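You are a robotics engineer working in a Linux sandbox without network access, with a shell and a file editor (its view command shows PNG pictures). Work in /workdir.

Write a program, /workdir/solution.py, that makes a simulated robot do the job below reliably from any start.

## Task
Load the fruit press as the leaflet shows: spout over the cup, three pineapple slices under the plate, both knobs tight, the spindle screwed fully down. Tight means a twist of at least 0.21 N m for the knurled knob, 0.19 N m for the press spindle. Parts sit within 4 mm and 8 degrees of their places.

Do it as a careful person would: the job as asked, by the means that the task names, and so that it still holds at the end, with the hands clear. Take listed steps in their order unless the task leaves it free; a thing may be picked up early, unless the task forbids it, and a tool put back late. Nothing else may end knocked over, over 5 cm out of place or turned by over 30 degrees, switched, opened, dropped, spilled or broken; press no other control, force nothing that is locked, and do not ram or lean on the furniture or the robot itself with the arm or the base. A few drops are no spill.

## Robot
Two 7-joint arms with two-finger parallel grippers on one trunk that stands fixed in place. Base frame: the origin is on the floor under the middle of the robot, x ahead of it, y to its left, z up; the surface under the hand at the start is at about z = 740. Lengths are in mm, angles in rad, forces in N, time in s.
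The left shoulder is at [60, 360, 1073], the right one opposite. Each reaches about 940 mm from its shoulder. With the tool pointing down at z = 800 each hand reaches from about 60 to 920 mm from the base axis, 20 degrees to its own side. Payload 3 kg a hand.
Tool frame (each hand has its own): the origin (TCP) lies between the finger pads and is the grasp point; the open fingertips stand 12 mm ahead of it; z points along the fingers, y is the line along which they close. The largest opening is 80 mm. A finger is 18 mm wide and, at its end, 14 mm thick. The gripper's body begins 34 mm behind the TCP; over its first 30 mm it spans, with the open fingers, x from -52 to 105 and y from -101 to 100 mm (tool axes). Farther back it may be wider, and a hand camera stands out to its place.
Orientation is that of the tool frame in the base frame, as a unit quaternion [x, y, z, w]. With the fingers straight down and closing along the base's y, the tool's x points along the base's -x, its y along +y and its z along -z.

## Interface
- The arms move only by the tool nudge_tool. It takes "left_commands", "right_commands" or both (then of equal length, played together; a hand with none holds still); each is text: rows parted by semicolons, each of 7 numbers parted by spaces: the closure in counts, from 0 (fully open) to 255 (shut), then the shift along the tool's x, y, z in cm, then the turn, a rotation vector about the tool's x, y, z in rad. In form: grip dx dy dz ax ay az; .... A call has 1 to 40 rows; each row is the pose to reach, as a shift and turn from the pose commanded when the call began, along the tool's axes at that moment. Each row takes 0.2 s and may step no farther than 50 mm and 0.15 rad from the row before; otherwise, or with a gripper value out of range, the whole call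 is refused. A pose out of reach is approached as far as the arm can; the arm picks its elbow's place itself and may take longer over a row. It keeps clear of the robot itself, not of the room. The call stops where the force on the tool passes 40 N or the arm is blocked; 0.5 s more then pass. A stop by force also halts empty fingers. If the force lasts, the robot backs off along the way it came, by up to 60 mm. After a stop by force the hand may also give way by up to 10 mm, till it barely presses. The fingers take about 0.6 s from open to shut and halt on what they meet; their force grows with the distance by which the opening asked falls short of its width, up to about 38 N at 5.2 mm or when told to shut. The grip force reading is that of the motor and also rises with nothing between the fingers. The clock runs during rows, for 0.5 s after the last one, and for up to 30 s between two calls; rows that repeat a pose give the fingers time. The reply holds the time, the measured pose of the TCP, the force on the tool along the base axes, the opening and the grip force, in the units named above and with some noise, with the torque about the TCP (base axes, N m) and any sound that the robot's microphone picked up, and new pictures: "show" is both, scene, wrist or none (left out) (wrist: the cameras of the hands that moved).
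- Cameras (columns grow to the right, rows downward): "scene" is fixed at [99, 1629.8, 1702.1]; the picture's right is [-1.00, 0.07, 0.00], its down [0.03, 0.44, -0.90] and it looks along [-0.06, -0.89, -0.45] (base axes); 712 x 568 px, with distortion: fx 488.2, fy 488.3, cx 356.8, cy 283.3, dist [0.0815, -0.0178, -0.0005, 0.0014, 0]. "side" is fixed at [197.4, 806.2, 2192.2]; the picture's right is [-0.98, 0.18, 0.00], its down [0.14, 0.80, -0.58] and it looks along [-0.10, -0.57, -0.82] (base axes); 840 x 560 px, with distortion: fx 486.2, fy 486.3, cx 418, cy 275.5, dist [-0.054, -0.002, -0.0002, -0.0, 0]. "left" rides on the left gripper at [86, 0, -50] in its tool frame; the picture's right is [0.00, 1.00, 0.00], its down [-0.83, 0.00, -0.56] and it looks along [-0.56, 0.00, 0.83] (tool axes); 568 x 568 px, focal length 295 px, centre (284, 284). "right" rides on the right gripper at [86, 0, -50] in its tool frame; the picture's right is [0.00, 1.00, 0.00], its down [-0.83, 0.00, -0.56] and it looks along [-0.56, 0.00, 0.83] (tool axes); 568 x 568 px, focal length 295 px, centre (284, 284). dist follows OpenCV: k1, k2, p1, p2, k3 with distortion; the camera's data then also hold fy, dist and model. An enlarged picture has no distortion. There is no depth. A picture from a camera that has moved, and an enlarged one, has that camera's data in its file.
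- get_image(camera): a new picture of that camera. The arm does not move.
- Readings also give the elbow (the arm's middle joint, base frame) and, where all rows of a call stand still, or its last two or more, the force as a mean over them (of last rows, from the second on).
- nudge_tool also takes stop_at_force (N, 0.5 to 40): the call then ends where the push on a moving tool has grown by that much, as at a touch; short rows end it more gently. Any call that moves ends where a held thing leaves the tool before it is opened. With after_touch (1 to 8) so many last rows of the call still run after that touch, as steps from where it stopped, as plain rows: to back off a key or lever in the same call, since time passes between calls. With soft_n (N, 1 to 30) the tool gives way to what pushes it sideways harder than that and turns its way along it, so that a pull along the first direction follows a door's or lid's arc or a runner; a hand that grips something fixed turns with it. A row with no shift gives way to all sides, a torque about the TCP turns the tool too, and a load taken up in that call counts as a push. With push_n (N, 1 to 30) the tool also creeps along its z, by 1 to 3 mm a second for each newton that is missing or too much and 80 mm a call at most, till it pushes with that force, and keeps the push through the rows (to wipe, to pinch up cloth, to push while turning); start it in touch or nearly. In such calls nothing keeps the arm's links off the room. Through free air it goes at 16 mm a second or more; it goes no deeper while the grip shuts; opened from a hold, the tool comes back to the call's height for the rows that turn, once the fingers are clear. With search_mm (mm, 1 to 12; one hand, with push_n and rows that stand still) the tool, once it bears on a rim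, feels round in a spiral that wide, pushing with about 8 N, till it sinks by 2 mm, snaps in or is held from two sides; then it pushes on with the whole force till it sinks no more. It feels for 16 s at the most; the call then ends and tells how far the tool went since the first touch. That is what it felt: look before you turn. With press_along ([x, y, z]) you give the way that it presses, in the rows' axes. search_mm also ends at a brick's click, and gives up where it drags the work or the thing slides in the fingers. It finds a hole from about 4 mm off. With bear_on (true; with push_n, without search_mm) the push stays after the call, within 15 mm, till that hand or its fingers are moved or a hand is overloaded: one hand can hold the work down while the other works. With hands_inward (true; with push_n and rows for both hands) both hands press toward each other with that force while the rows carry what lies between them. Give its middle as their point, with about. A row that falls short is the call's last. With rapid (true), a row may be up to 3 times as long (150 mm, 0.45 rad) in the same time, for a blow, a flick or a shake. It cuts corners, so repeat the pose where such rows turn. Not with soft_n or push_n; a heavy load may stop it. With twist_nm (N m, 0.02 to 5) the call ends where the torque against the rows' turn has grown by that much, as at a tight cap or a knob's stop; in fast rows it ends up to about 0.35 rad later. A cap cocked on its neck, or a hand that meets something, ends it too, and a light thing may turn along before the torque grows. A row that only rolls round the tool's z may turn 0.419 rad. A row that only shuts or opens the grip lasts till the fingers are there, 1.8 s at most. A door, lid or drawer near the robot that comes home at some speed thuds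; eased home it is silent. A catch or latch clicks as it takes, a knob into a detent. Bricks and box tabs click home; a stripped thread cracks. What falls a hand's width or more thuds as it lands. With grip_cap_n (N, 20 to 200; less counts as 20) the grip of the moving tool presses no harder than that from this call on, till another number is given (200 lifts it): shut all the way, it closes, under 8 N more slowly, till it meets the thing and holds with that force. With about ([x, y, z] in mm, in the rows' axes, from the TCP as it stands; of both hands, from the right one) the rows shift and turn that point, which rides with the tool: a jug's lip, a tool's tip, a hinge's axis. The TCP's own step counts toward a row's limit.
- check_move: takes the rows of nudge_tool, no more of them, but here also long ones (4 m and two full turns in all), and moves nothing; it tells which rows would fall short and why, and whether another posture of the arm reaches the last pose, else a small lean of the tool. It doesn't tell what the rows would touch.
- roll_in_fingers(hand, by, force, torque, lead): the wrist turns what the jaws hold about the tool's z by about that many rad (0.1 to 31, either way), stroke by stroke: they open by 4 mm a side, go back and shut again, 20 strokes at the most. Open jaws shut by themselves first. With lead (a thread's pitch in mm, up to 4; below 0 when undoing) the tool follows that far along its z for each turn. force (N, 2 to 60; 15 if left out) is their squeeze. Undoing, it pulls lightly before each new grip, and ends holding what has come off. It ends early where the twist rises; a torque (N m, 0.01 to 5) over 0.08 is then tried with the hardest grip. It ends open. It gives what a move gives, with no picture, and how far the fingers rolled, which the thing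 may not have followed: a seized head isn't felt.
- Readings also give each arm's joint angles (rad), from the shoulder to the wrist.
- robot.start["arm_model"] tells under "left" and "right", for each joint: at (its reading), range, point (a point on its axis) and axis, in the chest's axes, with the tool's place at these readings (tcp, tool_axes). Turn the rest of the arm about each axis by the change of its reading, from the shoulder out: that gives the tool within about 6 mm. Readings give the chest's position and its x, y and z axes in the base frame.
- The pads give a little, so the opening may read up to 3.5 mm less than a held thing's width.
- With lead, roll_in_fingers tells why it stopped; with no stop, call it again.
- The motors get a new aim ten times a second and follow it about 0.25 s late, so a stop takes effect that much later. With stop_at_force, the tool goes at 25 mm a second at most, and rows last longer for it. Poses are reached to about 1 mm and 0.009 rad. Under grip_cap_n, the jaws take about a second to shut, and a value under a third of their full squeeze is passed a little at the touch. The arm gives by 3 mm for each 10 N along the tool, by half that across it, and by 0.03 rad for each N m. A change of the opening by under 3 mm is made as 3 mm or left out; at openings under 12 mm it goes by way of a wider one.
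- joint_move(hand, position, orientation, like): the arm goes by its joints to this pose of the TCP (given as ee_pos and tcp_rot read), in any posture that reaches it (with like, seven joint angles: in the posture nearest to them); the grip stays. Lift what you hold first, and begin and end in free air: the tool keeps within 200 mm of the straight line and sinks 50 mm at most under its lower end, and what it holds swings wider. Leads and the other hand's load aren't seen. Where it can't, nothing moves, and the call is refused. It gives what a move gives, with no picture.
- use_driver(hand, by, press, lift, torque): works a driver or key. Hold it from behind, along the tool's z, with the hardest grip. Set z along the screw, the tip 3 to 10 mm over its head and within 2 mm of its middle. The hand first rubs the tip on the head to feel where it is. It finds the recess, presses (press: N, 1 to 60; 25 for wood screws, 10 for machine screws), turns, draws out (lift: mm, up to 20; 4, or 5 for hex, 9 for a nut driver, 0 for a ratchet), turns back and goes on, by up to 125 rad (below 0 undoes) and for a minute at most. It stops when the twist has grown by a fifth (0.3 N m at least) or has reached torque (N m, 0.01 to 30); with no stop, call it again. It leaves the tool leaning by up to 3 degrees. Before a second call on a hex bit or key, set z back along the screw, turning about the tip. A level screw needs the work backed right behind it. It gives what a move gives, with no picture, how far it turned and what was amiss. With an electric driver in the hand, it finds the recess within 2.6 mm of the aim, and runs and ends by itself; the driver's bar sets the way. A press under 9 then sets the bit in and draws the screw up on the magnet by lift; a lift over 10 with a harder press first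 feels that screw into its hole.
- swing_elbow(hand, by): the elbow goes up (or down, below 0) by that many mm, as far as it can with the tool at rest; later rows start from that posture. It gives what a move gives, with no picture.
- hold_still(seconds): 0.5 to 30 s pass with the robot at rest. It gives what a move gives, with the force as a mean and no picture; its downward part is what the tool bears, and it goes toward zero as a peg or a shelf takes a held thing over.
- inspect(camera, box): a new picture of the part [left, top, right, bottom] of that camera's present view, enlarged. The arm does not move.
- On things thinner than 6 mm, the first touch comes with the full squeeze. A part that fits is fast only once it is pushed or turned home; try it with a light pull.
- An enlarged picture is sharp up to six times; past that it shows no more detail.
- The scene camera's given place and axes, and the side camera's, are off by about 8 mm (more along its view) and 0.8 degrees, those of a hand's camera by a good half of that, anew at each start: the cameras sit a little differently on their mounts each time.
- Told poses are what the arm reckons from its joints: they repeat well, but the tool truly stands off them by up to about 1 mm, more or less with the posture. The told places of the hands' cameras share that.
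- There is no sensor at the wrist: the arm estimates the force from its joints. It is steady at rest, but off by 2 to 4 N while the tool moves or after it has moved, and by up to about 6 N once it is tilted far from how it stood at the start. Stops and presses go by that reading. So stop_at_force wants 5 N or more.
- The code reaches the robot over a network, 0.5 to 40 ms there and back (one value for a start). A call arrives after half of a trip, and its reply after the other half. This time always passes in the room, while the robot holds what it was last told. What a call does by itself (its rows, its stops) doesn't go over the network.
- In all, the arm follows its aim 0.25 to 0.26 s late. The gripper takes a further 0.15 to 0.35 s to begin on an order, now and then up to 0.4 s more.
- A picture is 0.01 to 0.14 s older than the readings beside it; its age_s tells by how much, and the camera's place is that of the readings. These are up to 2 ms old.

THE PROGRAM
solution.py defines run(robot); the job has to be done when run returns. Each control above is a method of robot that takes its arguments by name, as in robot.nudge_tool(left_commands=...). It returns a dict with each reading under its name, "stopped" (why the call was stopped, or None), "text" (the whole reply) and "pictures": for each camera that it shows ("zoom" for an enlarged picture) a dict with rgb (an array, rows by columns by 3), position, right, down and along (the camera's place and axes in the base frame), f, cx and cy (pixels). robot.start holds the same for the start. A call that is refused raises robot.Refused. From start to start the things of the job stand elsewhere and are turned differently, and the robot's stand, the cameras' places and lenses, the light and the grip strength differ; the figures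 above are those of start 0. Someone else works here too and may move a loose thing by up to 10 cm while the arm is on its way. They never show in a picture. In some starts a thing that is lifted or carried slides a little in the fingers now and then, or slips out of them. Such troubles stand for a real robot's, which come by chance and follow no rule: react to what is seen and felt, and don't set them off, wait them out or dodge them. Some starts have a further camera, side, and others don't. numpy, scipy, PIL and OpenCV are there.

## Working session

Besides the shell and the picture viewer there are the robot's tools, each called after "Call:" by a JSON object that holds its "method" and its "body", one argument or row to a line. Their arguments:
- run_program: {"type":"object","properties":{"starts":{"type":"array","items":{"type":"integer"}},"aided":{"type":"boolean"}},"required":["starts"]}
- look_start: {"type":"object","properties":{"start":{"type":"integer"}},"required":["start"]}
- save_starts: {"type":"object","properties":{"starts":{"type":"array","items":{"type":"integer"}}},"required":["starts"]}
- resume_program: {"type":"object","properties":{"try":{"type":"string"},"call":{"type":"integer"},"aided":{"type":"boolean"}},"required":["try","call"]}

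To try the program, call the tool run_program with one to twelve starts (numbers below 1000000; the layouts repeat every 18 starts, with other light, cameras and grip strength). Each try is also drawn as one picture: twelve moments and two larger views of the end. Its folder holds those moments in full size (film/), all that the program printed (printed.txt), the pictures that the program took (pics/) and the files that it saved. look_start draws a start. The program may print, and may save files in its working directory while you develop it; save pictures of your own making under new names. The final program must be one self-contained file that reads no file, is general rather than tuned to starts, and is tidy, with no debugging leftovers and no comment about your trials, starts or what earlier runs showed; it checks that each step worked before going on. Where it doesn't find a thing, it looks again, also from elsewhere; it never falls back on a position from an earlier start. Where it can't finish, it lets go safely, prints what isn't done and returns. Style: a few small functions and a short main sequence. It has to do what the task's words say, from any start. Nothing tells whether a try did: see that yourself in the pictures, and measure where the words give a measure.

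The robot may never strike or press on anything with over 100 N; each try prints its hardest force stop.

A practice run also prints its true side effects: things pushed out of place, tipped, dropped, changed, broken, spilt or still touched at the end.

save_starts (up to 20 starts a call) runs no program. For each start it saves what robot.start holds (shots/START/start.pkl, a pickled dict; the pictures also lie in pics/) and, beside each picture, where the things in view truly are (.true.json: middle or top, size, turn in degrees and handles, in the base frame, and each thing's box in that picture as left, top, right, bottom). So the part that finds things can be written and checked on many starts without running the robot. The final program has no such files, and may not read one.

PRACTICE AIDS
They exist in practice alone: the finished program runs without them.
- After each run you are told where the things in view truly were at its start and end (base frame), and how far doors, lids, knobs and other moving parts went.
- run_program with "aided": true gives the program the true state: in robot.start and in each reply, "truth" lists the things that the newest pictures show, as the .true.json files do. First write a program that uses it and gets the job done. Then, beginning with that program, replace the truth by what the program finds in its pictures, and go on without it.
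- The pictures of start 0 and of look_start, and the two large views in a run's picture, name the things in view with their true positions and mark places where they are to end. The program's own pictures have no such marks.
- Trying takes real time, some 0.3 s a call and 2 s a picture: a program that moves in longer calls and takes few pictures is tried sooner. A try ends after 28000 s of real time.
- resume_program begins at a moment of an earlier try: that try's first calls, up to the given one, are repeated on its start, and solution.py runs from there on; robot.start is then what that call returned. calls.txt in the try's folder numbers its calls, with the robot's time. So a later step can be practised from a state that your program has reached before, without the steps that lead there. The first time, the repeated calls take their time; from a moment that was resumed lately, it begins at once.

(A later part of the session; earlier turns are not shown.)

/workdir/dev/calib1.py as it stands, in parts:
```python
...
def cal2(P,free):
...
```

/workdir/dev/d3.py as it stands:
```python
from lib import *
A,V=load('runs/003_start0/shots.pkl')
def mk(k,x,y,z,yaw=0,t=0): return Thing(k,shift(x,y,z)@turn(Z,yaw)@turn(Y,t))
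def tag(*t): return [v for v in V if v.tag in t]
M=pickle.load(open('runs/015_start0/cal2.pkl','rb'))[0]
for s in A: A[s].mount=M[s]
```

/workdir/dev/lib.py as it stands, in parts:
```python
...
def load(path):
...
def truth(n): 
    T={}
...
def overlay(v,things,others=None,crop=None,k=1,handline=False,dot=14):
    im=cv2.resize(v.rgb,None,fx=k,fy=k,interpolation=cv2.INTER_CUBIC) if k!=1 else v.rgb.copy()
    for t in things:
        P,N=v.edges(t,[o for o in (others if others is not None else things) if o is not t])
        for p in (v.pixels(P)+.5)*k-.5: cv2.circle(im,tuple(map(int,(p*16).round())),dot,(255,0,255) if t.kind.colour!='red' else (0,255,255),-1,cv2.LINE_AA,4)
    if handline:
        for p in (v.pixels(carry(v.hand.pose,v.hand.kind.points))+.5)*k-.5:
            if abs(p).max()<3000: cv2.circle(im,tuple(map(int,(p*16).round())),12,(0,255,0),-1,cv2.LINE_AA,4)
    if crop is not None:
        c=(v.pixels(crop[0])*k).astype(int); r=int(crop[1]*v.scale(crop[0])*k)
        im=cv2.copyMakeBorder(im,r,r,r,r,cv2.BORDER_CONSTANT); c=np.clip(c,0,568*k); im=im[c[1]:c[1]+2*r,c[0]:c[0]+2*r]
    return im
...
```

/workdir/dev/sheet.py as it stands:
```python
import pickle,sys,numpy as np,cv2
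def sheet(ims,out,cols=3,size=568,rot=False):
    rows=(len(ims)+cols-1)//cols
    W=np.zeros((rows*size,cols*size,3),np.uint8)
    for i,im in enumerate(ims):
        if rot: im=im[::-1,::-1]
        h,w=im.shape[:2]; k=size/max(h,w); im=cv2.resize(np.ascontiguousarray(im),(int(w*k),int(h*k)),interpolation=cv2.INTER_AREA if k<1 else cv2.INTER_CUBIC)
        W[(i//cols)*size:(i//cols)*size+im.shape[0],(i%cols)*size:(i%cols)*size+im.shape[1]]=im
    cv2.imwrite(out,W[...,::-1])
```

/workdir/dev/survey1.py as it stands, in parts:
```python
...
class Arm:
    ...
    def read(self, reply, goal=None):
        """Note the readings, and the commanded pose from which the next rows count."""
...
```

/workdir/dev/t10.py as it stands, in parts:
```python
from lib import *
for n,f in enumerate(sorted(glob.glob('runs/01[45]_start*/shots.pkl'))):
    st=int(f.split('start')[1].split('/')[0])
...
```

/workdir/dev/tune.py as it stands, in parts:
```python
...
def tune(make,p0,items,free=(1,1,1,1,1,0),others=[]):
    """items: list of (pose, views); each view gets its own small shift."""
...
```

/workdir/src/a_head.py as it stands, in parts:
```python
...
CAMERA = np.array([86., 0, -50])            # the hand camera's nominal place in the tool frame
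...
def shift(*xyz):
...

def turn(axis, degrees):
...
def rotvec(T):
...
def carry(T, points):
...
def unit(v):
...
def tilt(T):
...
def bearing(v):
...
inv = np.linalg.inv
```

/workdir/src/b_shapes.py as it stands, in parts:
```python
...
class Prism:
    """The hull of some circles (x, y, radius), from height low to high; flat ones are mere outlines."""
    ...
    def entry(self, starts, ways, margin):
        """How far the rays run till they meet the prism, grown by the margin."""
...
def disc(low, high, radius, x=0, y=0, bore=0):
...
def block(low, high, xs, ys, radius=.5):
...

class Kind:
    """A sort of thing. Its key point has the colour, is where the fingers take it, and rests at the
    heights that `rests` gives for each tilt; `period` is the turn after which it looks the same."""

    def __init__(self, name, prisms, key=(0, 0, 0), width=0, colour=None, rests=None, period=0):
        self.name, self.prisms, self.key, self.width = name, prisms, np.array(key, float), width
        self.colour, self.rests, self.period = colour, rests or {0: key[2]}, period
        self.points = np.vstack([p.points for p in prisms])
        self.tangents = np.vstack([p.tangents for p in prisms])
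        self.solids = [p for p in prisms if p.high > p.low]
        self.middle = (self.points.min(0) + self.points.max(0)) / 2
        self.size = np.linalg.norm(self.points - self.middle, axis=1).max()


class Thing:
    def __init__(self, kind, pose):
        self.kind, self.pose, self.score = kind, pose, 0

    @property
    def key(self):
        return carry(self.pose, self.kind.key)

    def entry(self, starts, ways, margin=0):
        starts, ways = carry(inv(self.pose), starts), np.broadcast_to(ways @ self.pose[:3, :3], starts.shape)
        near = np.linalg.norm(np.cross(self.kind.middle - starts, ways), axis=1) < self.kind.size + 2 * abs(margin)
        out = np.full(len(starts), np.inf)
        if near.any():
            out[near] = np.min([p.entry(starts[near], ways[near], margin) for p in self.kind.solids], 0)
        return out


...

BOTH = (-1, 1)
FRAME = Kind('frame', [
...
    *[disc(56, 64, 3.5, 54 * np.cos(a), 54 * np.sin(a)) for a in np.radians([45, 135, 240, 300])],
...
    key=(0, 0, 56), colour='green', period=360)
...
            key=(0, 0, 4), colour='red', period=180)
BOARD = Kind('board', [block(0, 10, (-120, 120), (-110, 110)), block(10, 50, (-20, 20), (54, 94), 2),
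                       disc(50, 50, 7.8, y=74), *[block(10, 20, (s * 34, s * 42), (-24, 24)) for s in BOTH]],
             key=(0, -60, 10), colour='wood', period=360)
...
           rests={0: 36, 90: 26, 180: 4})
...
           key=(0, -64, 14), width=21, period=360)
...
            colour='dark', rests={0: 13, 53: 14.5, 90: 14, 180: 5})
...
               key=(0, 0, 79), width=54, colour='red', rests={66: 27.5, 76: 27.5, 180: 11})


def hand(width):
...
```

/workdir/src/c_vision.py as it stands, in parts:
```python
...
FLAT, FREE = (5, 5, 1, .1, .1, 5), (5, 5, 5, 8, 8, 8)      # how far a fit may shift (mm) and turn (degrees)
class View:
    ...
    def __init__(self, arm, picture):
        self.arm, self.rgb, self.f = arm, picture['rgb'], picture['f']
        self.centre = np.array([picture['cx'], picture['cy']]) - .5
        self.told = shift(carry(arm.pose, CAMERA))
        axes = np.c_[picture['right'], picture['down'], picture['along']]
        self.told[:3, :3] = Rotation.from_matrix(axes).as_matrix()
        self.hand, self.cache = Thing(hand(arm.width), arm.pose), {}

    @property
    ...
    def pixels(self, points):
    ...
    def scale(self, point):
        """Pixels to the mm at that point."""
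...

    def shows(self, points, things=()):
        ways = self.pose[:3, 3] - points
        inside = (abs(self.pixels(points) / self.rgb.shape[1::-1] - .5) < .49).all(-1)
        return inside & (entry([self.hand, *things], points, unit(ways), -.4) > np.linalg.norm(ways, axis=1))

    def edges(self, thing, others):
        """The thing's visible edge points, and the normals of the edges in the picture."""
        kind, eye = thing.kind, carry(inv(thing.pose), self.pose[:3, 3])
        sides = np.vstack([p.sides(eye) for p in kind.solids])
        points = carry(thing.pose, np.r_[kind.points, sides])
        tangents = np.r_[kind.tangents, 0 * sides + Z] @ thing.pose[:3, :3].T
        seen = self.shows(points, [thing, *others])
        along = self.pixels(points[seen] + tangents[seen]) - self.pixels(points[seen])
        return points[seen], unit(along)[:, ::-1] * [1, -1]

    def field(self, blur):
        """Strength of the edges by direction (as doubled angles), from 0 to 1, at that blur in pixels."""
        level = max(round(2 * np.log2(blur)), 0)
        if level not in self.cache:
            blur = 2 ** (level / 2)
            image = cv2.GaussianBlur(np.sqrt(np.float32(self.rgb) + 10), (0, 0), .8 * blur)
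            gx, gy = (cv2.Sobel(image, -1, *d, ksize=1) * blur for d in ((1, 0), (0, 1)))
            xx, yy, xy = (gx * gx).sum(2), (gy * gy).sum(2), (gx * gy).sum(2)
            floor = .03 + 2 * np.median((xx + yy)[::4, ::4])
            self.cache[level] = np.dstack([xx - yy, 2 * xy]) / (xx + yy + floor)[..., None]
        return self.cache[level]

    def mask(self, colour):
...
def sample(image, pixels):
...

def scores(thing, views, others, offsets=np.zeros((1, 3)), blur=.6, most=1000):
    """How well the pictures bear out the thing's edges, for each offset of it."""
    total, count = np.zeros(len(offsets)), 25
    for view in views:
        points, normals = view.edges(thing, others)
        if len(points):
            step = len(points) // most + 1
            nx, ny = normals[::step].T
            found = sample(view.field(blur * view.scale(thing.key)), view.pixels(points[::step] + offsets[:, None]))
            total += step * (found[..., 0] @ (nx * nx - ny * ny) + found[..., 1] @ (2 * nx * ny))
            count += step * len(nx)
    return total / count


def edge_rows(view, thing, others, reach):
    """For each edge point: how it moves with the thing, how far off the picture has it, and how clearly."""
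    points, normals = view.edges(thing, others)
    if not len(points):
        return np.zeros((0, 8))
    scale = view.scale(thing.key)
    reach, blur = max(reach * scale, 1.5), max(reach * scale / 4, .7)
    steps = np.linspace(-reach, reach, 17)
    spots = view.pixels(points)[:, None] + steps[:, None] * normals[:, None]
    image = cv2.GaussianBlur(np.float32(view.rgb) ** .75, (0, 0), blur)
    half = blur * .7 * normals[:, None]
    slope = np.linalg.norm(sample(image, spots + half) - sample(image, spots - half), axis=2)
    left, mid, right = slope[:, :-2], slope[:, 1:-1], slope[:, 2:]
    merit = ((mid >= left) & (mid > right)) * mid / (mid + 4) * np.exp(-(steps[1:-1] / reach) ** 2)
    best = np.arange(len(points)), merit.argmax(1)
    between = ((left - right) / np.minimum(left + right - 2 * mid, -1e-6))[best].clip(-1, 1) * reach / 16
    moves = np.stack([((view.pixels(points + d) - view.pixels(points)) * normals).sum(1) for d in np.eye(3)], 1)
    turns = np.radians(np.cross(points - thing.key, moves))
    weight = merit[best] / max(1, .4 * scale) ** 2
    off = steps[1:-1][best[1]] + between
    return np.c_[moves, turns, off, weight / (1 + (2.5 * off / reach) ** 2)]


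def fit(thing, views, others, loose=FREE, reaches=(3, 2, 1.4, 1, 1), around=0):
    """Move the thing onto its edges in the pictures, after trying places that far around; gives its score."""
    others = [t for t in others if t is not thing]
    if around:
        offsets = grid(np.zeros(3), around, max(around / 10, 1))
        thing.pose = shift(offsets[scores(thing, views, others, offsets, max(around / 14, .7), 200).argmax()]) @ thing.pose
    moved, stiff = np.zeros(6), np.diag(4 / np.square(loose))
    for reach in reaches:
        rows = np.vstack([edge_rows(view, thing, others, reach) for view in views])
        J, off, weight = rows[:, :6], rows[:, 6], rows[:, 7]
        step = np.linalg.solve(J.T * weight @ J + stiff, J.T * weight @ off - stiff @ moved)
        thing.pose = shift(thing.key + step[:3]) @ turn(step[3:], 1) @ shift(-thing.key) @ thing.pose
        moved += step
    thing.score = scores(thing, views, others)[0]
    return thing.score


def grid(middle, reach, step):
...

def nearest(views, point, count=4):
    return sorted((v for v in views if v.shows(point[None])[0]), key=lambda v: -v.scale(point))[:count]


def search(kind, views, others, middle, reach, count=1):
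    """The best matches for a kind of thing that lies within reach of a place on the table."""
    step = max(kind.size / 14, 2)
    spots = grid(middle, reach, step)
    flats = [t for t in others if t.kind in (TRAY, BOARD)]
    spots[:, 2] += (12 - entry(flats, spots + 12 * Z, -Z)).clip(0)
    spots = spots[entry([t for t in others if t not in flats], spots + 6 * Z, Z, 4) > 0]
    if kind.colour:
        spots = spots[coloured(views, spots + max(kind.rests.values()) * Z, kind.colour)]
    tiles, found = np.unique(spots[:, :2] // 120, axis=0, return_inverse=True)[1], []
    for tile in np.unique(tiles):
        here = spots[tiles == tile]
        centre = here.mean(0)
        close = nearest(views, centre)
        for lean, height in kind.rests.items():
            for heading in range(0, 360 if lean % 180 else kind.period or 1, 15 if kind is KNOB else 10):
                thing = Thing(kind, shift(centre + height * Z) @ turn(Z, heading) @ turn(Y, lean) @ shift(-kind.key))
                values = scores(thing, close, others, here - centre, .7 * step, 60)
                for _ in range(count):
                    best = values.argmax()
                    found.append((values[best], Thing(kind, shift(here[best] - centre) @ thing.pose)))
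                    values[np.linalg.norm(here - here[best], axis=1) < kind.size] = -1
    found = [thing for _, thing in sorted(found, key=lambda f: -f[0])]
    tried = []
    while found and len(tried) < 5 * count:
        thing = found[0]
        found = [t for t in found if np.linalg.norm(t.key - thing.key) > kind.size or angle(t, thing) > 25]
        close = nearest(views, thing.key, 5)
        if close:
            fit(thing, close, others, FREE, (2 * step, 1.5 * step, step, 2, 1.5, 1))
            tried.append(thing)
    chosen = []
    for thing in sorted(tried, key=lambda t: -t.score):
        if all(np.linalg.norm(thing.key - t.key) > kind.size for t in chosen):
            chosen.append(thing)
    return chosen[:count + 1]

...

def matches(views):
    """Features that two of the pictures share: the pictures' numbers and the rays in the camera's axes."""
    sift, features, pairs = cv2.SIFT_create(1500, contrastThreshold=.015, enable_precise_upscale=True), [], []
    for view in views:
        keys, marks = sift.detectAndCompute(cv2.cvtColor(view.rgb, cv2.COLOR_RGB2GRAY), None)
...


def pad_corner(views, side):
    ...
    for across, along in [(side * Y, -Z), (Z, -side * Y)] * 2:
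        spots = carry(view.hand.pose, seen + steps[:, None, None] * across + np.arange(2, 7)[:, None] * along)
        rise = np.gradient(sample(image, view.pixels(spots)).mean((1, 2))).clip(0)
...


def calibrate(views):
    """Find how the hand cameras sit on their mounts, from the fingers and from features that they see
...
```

View /workdir/pics/ob.png

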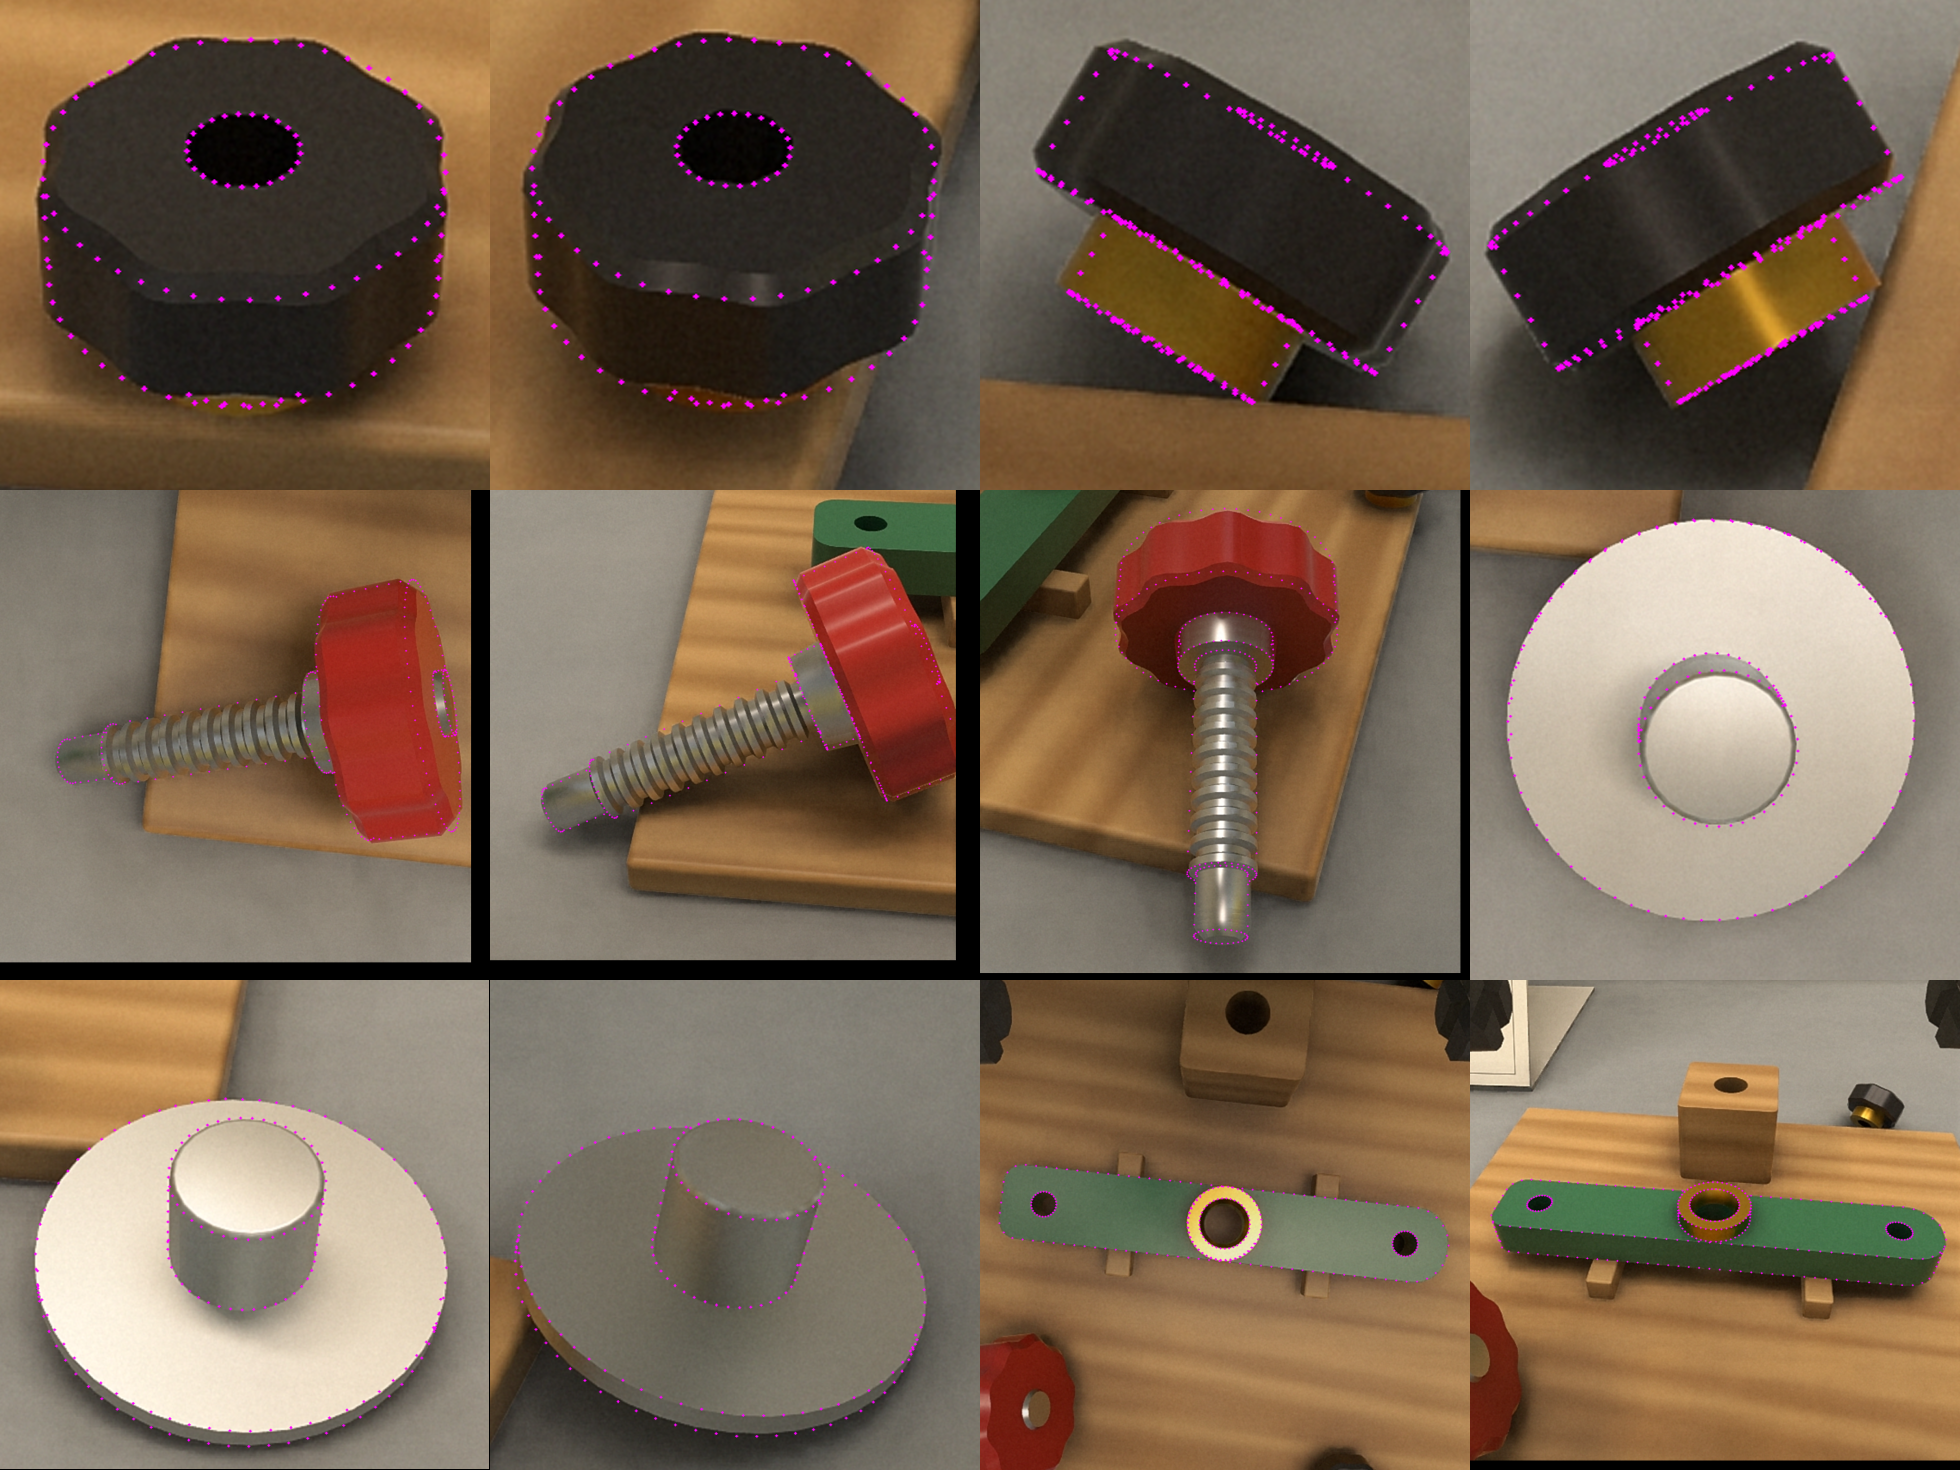

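```bash
cd /workdir
python3 - <<'E'
s=open('src/b_shapes.py').read()
i=s.index("BOTH = (-1, 1)")
s=s[:i]+'''BOTH = (-1, 1)
FRAME = Kind('frame', [
    Prism(2, 11.5, *[(s * x, y, 16) for s in BOTH for x, y in ((79, -24), (79, 42), (62, 59), (33, -119))]),
    disc(12, 49, 47), disc(49, 56, 58), disc(12, 17.5, 29.5, y=-92), disc(17.5, 17.5, 26.4, y=-92),
    *[disc(56, 64, 3.5, 54 * np.cos(a), 54 * np.sin(a)) for a in np.radians([45, 135, 240, 300])],
    *[p for s in BOTH for p in (disc(12, 22, 10, 68 * s), disc(22, 152, 7, 68 * s), disc(152, 177, 4, 68 * s))]],
    key=(0, 0, 56), colour='green', period=360)
TRAY = Kind('tray', [block(0, 4, (-128, 128), (-118, 118), 14), block(10, 10, (-130, 130), (-120, 120), 14)],
            key=(0, 0, 4), colour='red', period=180)
BOARD = Kind('board', [block(0, 10, (-120, 120), (-110, 110)), block(10, 50, (-20, 20), (54, 94), 2),
                       disc(50, 50, 7.8, y=74), *[block(10, 20, (s * 34, s * 42), (-24, 24)) for s in BOTH]],
             key=(0, -60, 10), colour='wood', period=360)
CUP = Kind('cup', [disc(0, 38, 23.6), disc(38, 40.3, 26.3, bore=23.5)], key=(0, 0, 36), width=51,
           rests={0: 36, 90: 26, 180: 4})
PAN = Kind('pan', [disc(0, 22, 50, bore=47), disc(0, 4, 47), disc(8, 8, 29), block(0, 12.5, (-10.6, 10.6), (-78, -49))],
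           key=(0, -64, 14), width=21, period=360)
SLEEVE = Kind('sleeve', [disc(0, 70, 35.2, bore=32.2)], key=(0, 0, 64), width=70, rests={0: 64, 90: 35})
SLICE = Kind('slice', [disc(0, 16, 28.3)], key=(0, 0, 16), width=54, colour='yellow')
PLATE = Kind('plate', [disc(0, 4, 31), disc(5, 22, 11)], key=(0, 0, 22), width=21, rests={0: 22, 135: 8, 180: 1})
BAR = Kind('crossbar', [Prism(0, 13.8, (70, 0, 14), (-76.7, 6.7, 7.3), (-76.7, -6.7, 7.3)), disc(14, 19.8, 13.5, bore=9.1),
                        *[disc(14, 14, 4.7, 68 * s) for s in BOTH]], key=(0, 0, 14), width=28, period=360)
KNOB = Kind('knob', [disc(0, 7, 9), disc(7, 17.2, 14.6), disc(18, 18, 4.1), disc(0, 0, 4.1)], key=(0, 0, 13), width=29,
            colour='dark', rests={0: 13, 53: 14.5, 90: 14, 180: 5})
SPINDLE = Kind('spindle', [disc(0, 13, 5.7), disc(13, 62, 7), disc(62, 70, 11), disc(70, 87, 26), disc(88, 90, 7)],
               key=(0, 0, 79), width=54, colour='red', rests={66: 27.5, 76: 27.5, 180: 11})


def hand(width):
    fingers = [block(low, high, (-x, x), (s * (width / 2 + inner), s * (width / 2 + outer))) for s in BOTH
               for low, high, x, inner, outer in ((-6, 12, 9, 0, 14), (-15, -6, 10, 5, 21), (-34, -15, 11, 10, 29))]
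    return Kind('hand', fingers + [block(-45, -34, (-21, 21), (-100, 100))])
'''
open('src/b_shapes.py','w').write(s)
E
cd dev && cat > t11.py <<'E'
from lib import *
NAMES={'frame':'frame','tray':'tray','board':'board','cup':'cup','pan':'pan','sleeve':'sleeve','slice':'slice','plate':'plate','crossbar':'crossbar','knob':'knob','spindle':'spindle'}
fs=sorted(glob.glob('runs/01[45]_start*/shots.pkl'))
for f in fs[int(sys.argv[1])::int(sys.argv[2])]:
    st=int(f.split('start')[1].split('/')[0])
    A,V=load(f); M,pts=pickle.load(open(f.replace('shots','cal2'),'rb'))
    for s in A: A[s].mount=M[s]
    TR=truth(st); things=[]; out=[]
    for kind,n in ((TRAY,1),(BOARD,1),(FRAME,1),(BAR,1),(SPINDLE,1),(SLICE,3),(PAN,1),(SLEEVE,1),(CUP,1),(KNOB,2),(PLATE,1)):
        t=time.time()
        if kind is BAR:
            c=[Thing(BAR,things[1].pose@shift(0,0,20))]; fit(c[0],V,things)
        else:
            c=search(kind,V,things,np.array([610,-50,740.]),(280,650),n)
        t=time.time()-t; things+=c[:n]
        tr=[x for x in TR if kind.name in x['name'] and 'leaflet' not in x['name']]
        o=[]
        for th in c[:n]:
            m=carry(th.pose,th.kind.middle); x=min(tr,key=lambda x:np.linalg.norm(m-x['centre']))
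            o.append('%.2f d%.0f t%.0f'%(th.score,np.linalg.norm((m-x['centre'])),tilt(th.pose)-x['tilt'])+(' y%.0f'%((bearing(th.pose[:3,0])-x['yaw']+kind.period/2)%kind.period-kind.period/2) if kind.period else ''))
        out.append('%s %.0fs %s (%s)'%(kind.name,t,', '.join(o),'%.2f'%c[n].score if len(c)>n else ''))
    print(st,' | '.join(out),flush=True)
E
export OMP_NUM_THREADS=1 OPENBLAS_NUM_THREADS=1; timeout 560 python3 t11.py 0 7 & timeout 560 python3 t11.py 4 7; wait
```

```text
0 tray 3s 0.83 d3 t1 y-0 () | board 6s 0.22 d24 t2 y-94 (0.06) | frame 17s 0.61 d2 t0 y0 () | crossbar 0s 0.00 d25 t2 y-94 () | spindle 15s 0.23 d377 t-3 (0.19) | slice 12s 0.88 d1 t2, 0.86 d2 t2, 0.53 d6 t5 (0.19) | pan 44s 0.78 d2 t1 y0 (0.72) | sleeve 36s 0.59 d5 t1 (0.39) | cup 67s 0.77 d3 t1 (0.42) | knob 21s 0.68 d1 t3, 0.36 d294 t1 () | plate 61s 0.57 d11 t168 (0.39)
1 tray 4s 0.77 d2 t1 y0 () | board 7s 0.45 d3 t1 y1 () | frame 25s 0.63 d0 t0 y0 () | crossbar 0s 0.81 d1 t1 y0 () | spindle 18s 0.58 d2 t-1 (0.28) | slice 12s 0.89 d1 t1, 0.89 d0 t1, 0.47 d7 t1 (0.16) | pan 46s 0.73 d1 t0 y0 (0.67) | sleeve 39s 0.84 d0 t1 (0.44) | cup 67s 0.88 d1 t2 (0.84) | knob 24s 0.73 d0 t4, 0.70 d0 t3 (0.39) | plate 62s 0.74 d1 t1 (0.26)
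```

```bash
cd /workdir
python3 - <<'E'
s=open('src/b_shapes.py').read()
i=s.index('class Kind:'); j=s.index('class Thing:')
s=s[:i]+'''class Kind:
    """A sort of thing. Its key point has the colour and rests at the heights that `rests` gives with
    each tilt, the likely ones first; `period` is the turn after which it looks the same (0: round).
    The fingers take it at `grip`, where it has that width."""

    def __init__(self, name, prisms, key=(0, 0, 0), colour=None, period=0, rests=(), grip=None, width=0):
        self.name, self.prisms, self.key, self.colour, self.period = name, prisms, np.array(key, float), colour, period
        self.rests, self.grip, self.width = rests or [(0, key[2])], np.array(grip or key, float), width
        self.points = np.vstack([p.points for p in prisms])
        self.tangents = np.vstack([p.tangents for p in prisms])
        self.solids = [p for p in prisms if p.high > p.low]
        self.middle = (self.points.min(0) + self.points.max(0)) / 2
        self.size = np.linalg.norm(self.points - self.middle, axis=1).max()


'''+s[j:]
i=s.index("    key=(0, 0, 56), colour='green'"); j=s.index('def hand(')
s=s[:i]+'''    (0, 0, 56), 'green', 360)
TRAY = Kind('tray', [block(0, 4, (-128, 128), (-118, 118), 14), block(10, 10, (-130, 130), (-120, 120), 14)],
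            (0, 0, 4), 'red', 180)
BOARD = Kind('board', [block(0, 10, (-120, 120), (-110, 110)), block(10, 50, (-20, 20), (54, 94), 2),
                       disc(50, 50, 7.8, y=74), *[block(10, 20, (s * 34, s * 42), (-24, 24)) for s in BOTH]],
             (0, 0, 10), 'wood', 360)
CUP = Kind('cup', [disc(0, 38, 23.6), disc(38, 40.3, 26.3, bore=23.5)], (0, 0, 20),
           rests=[(0, 20), (87, 25), (180, 20)], grip=(0, 0, 36), width=51)
PAN = Kind('pan', [disc(0, 22, 50, bore=47), disc(0, 4, 47), disc(8, 8, 29), block(0, 12.5, (-10.6, 10.6), (-78, -49))],
           (0, 0, 11), period=360, rests=[(0, 11), (180, 11)], grip=(0, -64, 14), width=21)
SLEEVE = Kind('sleeve', [disc(0, 70, 35.2, bore=32.2)], (0, 0, 35), rests=[(0, 35), (90, 35)], grip=(0, 0, 64), width=70)
SLICE = Kind('slice', [disc(0, 16, 28.3)], (0, 0, 16), 'yellow', grip=(0, 0, 20), width=54)
PLATE = Kind('plate', [disc(0, 4, 31), disc(5, 22, 11)], (0, 0, 4),
             rests=[(0, 4), (11, 10), (138, 21), (180, 18)], grip=(0, 0, 22), width=21)
BAR = Kind('crossbar', [Prism(0, 13.8, (70, 0, 14), (-76.7, 6.7, 7.3), (-76.7, -6.7, 7.3)),
                        disc(14, 19.8, 13.5, bore=9.1), *[disc(14, 14, 4.7, 68 * s) for s in BOTH]],
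           (0, 0, 14), 'green', 360, [(0, 24), (0, 14)], width=28)
KNOB = Kind('knob', [disc(0, 7, 9), disc(7, 17.2, 14.6), disc(18, 18, 4.1), disc(0, 0, 4.1)], (0, 0, 12.5), 'dark',
            rests=[(0, 12.5), (53, 14.5), (90, 14.5), (180, 5.5)], grip=(0, 0, 12.5), width=29)
SPINDLE = Kind('spindle', [disc(0, 13, 5.7), disc(13, 62, 7), disc(62, 70, 11), disc(70, 87, 26), disc(88, 90, 7)],
               (0, 0, 79), 'red', rests=[(72, 27.5), (180, 11)], width=54)


'''+s[j:]
open('src/b_shapes.py','w').write(s)

s=open('src/c_vision.py').read()
s=s.replace('''        self.hand, self.cache = Thing(hand(arm.width), arm.pose), {}
''','''        self.tool, self.width, self.cache = arm.pose, arm.width, {}
''').replace('view.hand.pose','view.tool')
i=s.index('    def shows('); j=s.index('    def field(')
s=s[:i]+'''    def shows(self, points, things=()):
        if 'clear' not in self.cache:
            self.cache['clear'] = np.ones(self.rgb.shape[:2], np.float32)
            for prism in hand(self.width).solids:
                outline = cv2.convexHull(np.int32(self.pixels(carry(self.tool, prism.points))))
                cv2.fillConvexPoly(self.cache['clear'], outline, 0)
        seen = sample(self.cache['clear'], self.pixels(points))[:, 0] > .99
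        ways = self.pose[:3, 3] - points[seen]
        seen[seen] = entry(things, points[seen], unit(ways), -.4) > np.linalg.norm(ways, axis=1)
        return seen

    def edges(self, thing, others, most=2000):
        """Some of the thing's visible edge points, and the normals of the edges in the picture."""
        kind, eye = thing.kind, carry(inv(thing.pose), self.pose[:3, 3])
        sides = np.vstack([p.sides(eye) for p in kind.solids])
        step = len(kind.points) // most + 1
        points = carry(thing.pose, np.r_[kind.points, sides][::step])
        tangents = np.r_[kind.tangents, 0 * sides + Z][::step] @ thing.pose[:3, :3].T
        seen = self.shows(points, [thing, *others])
        along = self.pixels(points[seen] + tangents[seen]) - self.pixels(points[seen])
        return points[seen], unit(along)[:, ::-1] * [1, -1]

'''+s[j:]
i=s.index('def scores('); j=s.index('def edge_rows(')
s=s[:i]+'''def scores(thing, views, others, offsets=np.zeros((1, 3)), blur=.6, most=2000):
    """How well the pictures bear out the thing's edges, for each offset of it."""
    total, count = np.zeros(len(offsets)), min(most, len(thing.kind.points)) / 12
    for view in views:
        points, normals = view.edges(thing, others, most)
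        if len(points):
            nx, ny = normals.T
            found = sample(view.field(blur * view.scale(thing.key)), view.pixels(points + offsets[:, None]))
            total += found[..., 0] @ (nx * nx - ny * ny) + found[..., 1] @ (2 * nx * ny)
            count += len(nx)
    return total / count


'''+s[j:]
i=s.index('def nearest('); j=s.index('def matches(')
s=s[:i]+'''def nearest(views, point, count=4):
    return sorted((v for v in views if v.shows(point[None])[0]), key=lambda v: -v.scale(point))[:count]


def coloured(views, points, kind):
    """Whether the pictures show the kind's colour round these points."""
    votes, seen = np.zeros((2, len(points)))
    for view in views:
        shown, size = view.shows(points), int(kind.size * view.scale(points.mean(0)) / 2) + 1
        votes += shown * sample(cv2.blur(view.mask(kind.colour), (size, size)), view.pixels(points))[:, 0]
        seen += shown
    return votes > np.maximum(.3 * seen, min(len(views) / 3, 1))


def guesses(kind, views, others, spots, rest, step):
    """The best poses, with their scores, for a kind of thing in that resting state on each patch of the spots."""
    lean, height = rest
    if kind.colour:
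        spots = spots[coloured(views, spots + height * Z, kind)]
    headings = range(0, 360, 20 if kind is KNOB else 60 if lean < 20 else 12) if lean % 180 else \\
        range(0, kind.period, 10) if kind.period and kind is not PAN else [0]
    patches = np.unique(spots[:, :2] // (40 * step), axis=0, return_inverse=True)[1]
    for patch in np.unique(patches):
        here = spots[patches == patch]
        centre = here.mean(0)
        close = nearest(views, centre + height * Z)
        for heading in headings:
            pose = shift(centre + height * Z) @ turn(Z, heading) @ turn(Y, lean) @ shift(-kind.key)
            values = scores(Thing(kind, pose), close, [], here - centre, .7 * step, 80)
            for _ in range(3):
                best = values.argmax()
                yield values[best], Thing(kind, shift(here[best] - centre) @ pose)
                values[np.linalg.norm(here - here[best], axis=1) < kind.size] = -1


def search(kind, views, others, middle, reach, rests, count=1):
    """The best matches for a kind of thing that rests within reach of a place on the table."""
    step = np.clip(kind.size / 12, 2.5, 9)
    spots = grid(middle, reach, step)
    flats = [t for t in others if t.kind in (TRAY, BOARD)]
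    for flat in flats:
        spots[np.isfinite(flat.entry(spots, Z)), 2] += flat.kind.key[2]
    spots = spots[entry([t for t in others if t not in flats], spots + 2 * Z, Z) > 9]
    found = [guess for rest in rests for guess in guesses(kind, views, others, spots, rest, step)]
    found, tried = [thing for _, thing in sorted(found, key=lambda f: -f[0])], []
    while found and len(tried) < 4 + 3 * count:
        thing = found[0]
        found = [t for t in found if np.linalg.norm(t.key - thing.key) > kind.size / 2 or angle(t, thing) > 30]
        close = nearest(views, thing.key, 5)
        if kind is PAN:
            thing = max((Thing(kind, thing.pose @ turn(Z, a)) for a in range(0, 360, 6)),
                        key=lambda t: scores(t, close, others, blur=step / 2)[0])
        fit(thing, close, others, FREE, (2 * step, 1.5 * step, step, 2, 1.5, 1))
        tried.append(thing)
    chosen = []
    for thing in sorted(tried, key=lambda t: -t.score):
        if all(np.linalg.norm(thing.key - t.key) > kind.size for t in chosen):
            chosen.append(thing)
    return chosen[:count + 1]


def angle(a, b):
    """How differently two things of a kind are turned, as far as it can be seen."""
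    between = inv(a.pose) @ b.pose
    return np.linalg.norm(rotvec(between)) if a.kind.period else tilt(between)


'''+s[j:]
s=s.replace("rows = np.vstack([edge_rows(view, thing, others, reach) for view in views])","rows = np.vstack([np.zeros(8)] + [edge_rows(view, thing, others, reach) for view in views])")
s=s.replace("max(around / 14, .7), 200)","max(around / 14, .7), 300)")
open('src/c_vision.py','w').write(s)
s=open('dev/lib.py').read()
s=s.replace("carry(v.hand.pose,v.hand.kind.points)","carry(v.tool,hand(v.width).points)")
open('dev/lib.py','w').write(s)
s=open('dev/t11.py').read()
i=s.index('        if kind is BAR'); j=s.index('        t=time.time()-t')
s=s[:i]+'''        c=search(kind,V,things,np.array([610,-50,740.]),(280,650),kind.rests[:{KNOB:4,PLATE:2}.get(kind,1)],n)
'''+s[j:]
s=s.replace("print(st,","pickle.dump([(t.kind.name,t.pose,t.score) for t in things],open(f.replace('shots','things'),'wb')); print(st,")
open('dev/t11.py','w').write(s)
E
cd dev; export OMP_NUM_THREADS=1 OPENBLAS_NUM_THREADS=1; timeout 560 python3 t11.py 0 7 & timeout 560 python3 t11.py 4 7; wait
```

```text
0 tray 2s 0.84 d2 t2 y0 () | board 2s 0.34 d13 t1 y-93 () | frame 4s 0.60 d1 t0 y0 () | crossbar 2s 0.34 d71 t1 y177 (0.29) | spindle 3s 0.19 d365 t2 (0.18) | slice 2s 0.92 d1 t3, 0.91 d1 t2, 0.90 d0 t1 (0.26) | pan 6s 0.76 d2 t1 y0 (0.19) | sleeve 1s 0.76 d1 t1 (0.18) | cup 2s 0.85 d1 t1 (0.32) | knob 5s 0.69 d1 t0, 0.44 d163 t6 (0.43) | plate 9s 0.69 d0 t0 (0.29)
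1 tray 2s 0.78 d1 t3 y0 () | board 2s 0.36 d3 t1 y2 () | frame 4s 0.52 d2 t1 y-0 () | crossbar 2s 0.33 d72 t0 y-177 (0.32) | spindle 3s 0.47 d1 t3 (0.25) | slice 2s 0.91 d0 t2, 0.91 d1 t1, 0.90 d0 t1 (0.12) | pan 6s 0.70 d1 t0 y0 (0.20) | sleeve 1s 0.84 d0 t0 (0.18) | cup 2s 0.90 d0 t1 (0.35) | knob 7s 0.76 d0 t4, 0.72 d0 t3 () | plate 9s 0.76 d1 t1 (0.55)
7 tray 2s 0.79 d1 t2 y-0 () | board 2s 0.25 d17 t3 y-88 () | frame 2s 0.58 d1 t0 y-0 (0.08) | crossbar 2s 0.32 d73 t2 y2 (0.31) | spindle 3s 0.41 d4 t6 (0.15) | slice 2s 0.92 d1 t2, 0.92 d1 t2, 0.89 d1 t1 (0.31) | pan 6s 0.73 d0 t0 y-0 (0.24) | sleeve 1s 0.83 d2 t1 (0.20) | cup 2s 0.88 d1 t2 (0.32) | knob 6s 0.82 d1 t2, 0.71 d2 t1 () | plate 8s 0.79 d1 t1 (0.32)
16 tray 2s 0.86 d2 t2 y-0 () | board 2s 0.46 d2 t1 y-1 () | frame 4s 0.32 d6 t1 y2 () | crossbar 2s 0.32 d73 t3 y-179 (0.28) | spindle 3s 0.61 d1 t-1 (0.16) | slice 2s 0.91 d0 t2, 0.90 d1 t0, 0.90 d1 t1 (0.25) | pan 7s 0.72 d0 t1 y0 (0.19) | sleeve 1s 0.83 d1 t0 (0.16) | cup 2s 0.73 d0 t1 (0.40) | knob 7s 0.82 d1 t4, 0.79 d0 t3 (0.44) | plate 7s 0.72 d1 t0 (0.28)
```

```bash
cd /workdir/dev && cat > t12.py <<'E'
from d3 import *
bo=mk(BOARD,703.4,-350.6,740,-97); bar=mk(BAR,703.4,-350.6,760,-97); tr=mk(TRAY,710,215,740,-90); fr=mk(FRAME,672.6,-6.2,740,1.3)
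vs=[V[4],V[5],V[22],V[41],V[14],V[18]]
print(fit(bo,tag('cal'),[bar],FLAT),bo.pose[:3,3],fit(tr,tag('cal'),[bar],FLAT),tr.pose[:3,3],fit(fr,tag('frame'),[bar],FLAT))
sheet([overlay(v,[bo,tr,fr],[bar],k=2,dot=20,handline=True) for v in vs],'pics/o.png',cols=3,size=660,rot=True)
E
python3 t12.py
```

```text
0.5303579465356091 [ 703.51 -350.98  739.  ] 0.7097860269010667 [709.73 214.7  739.9 ] 0.5762753904498437
```

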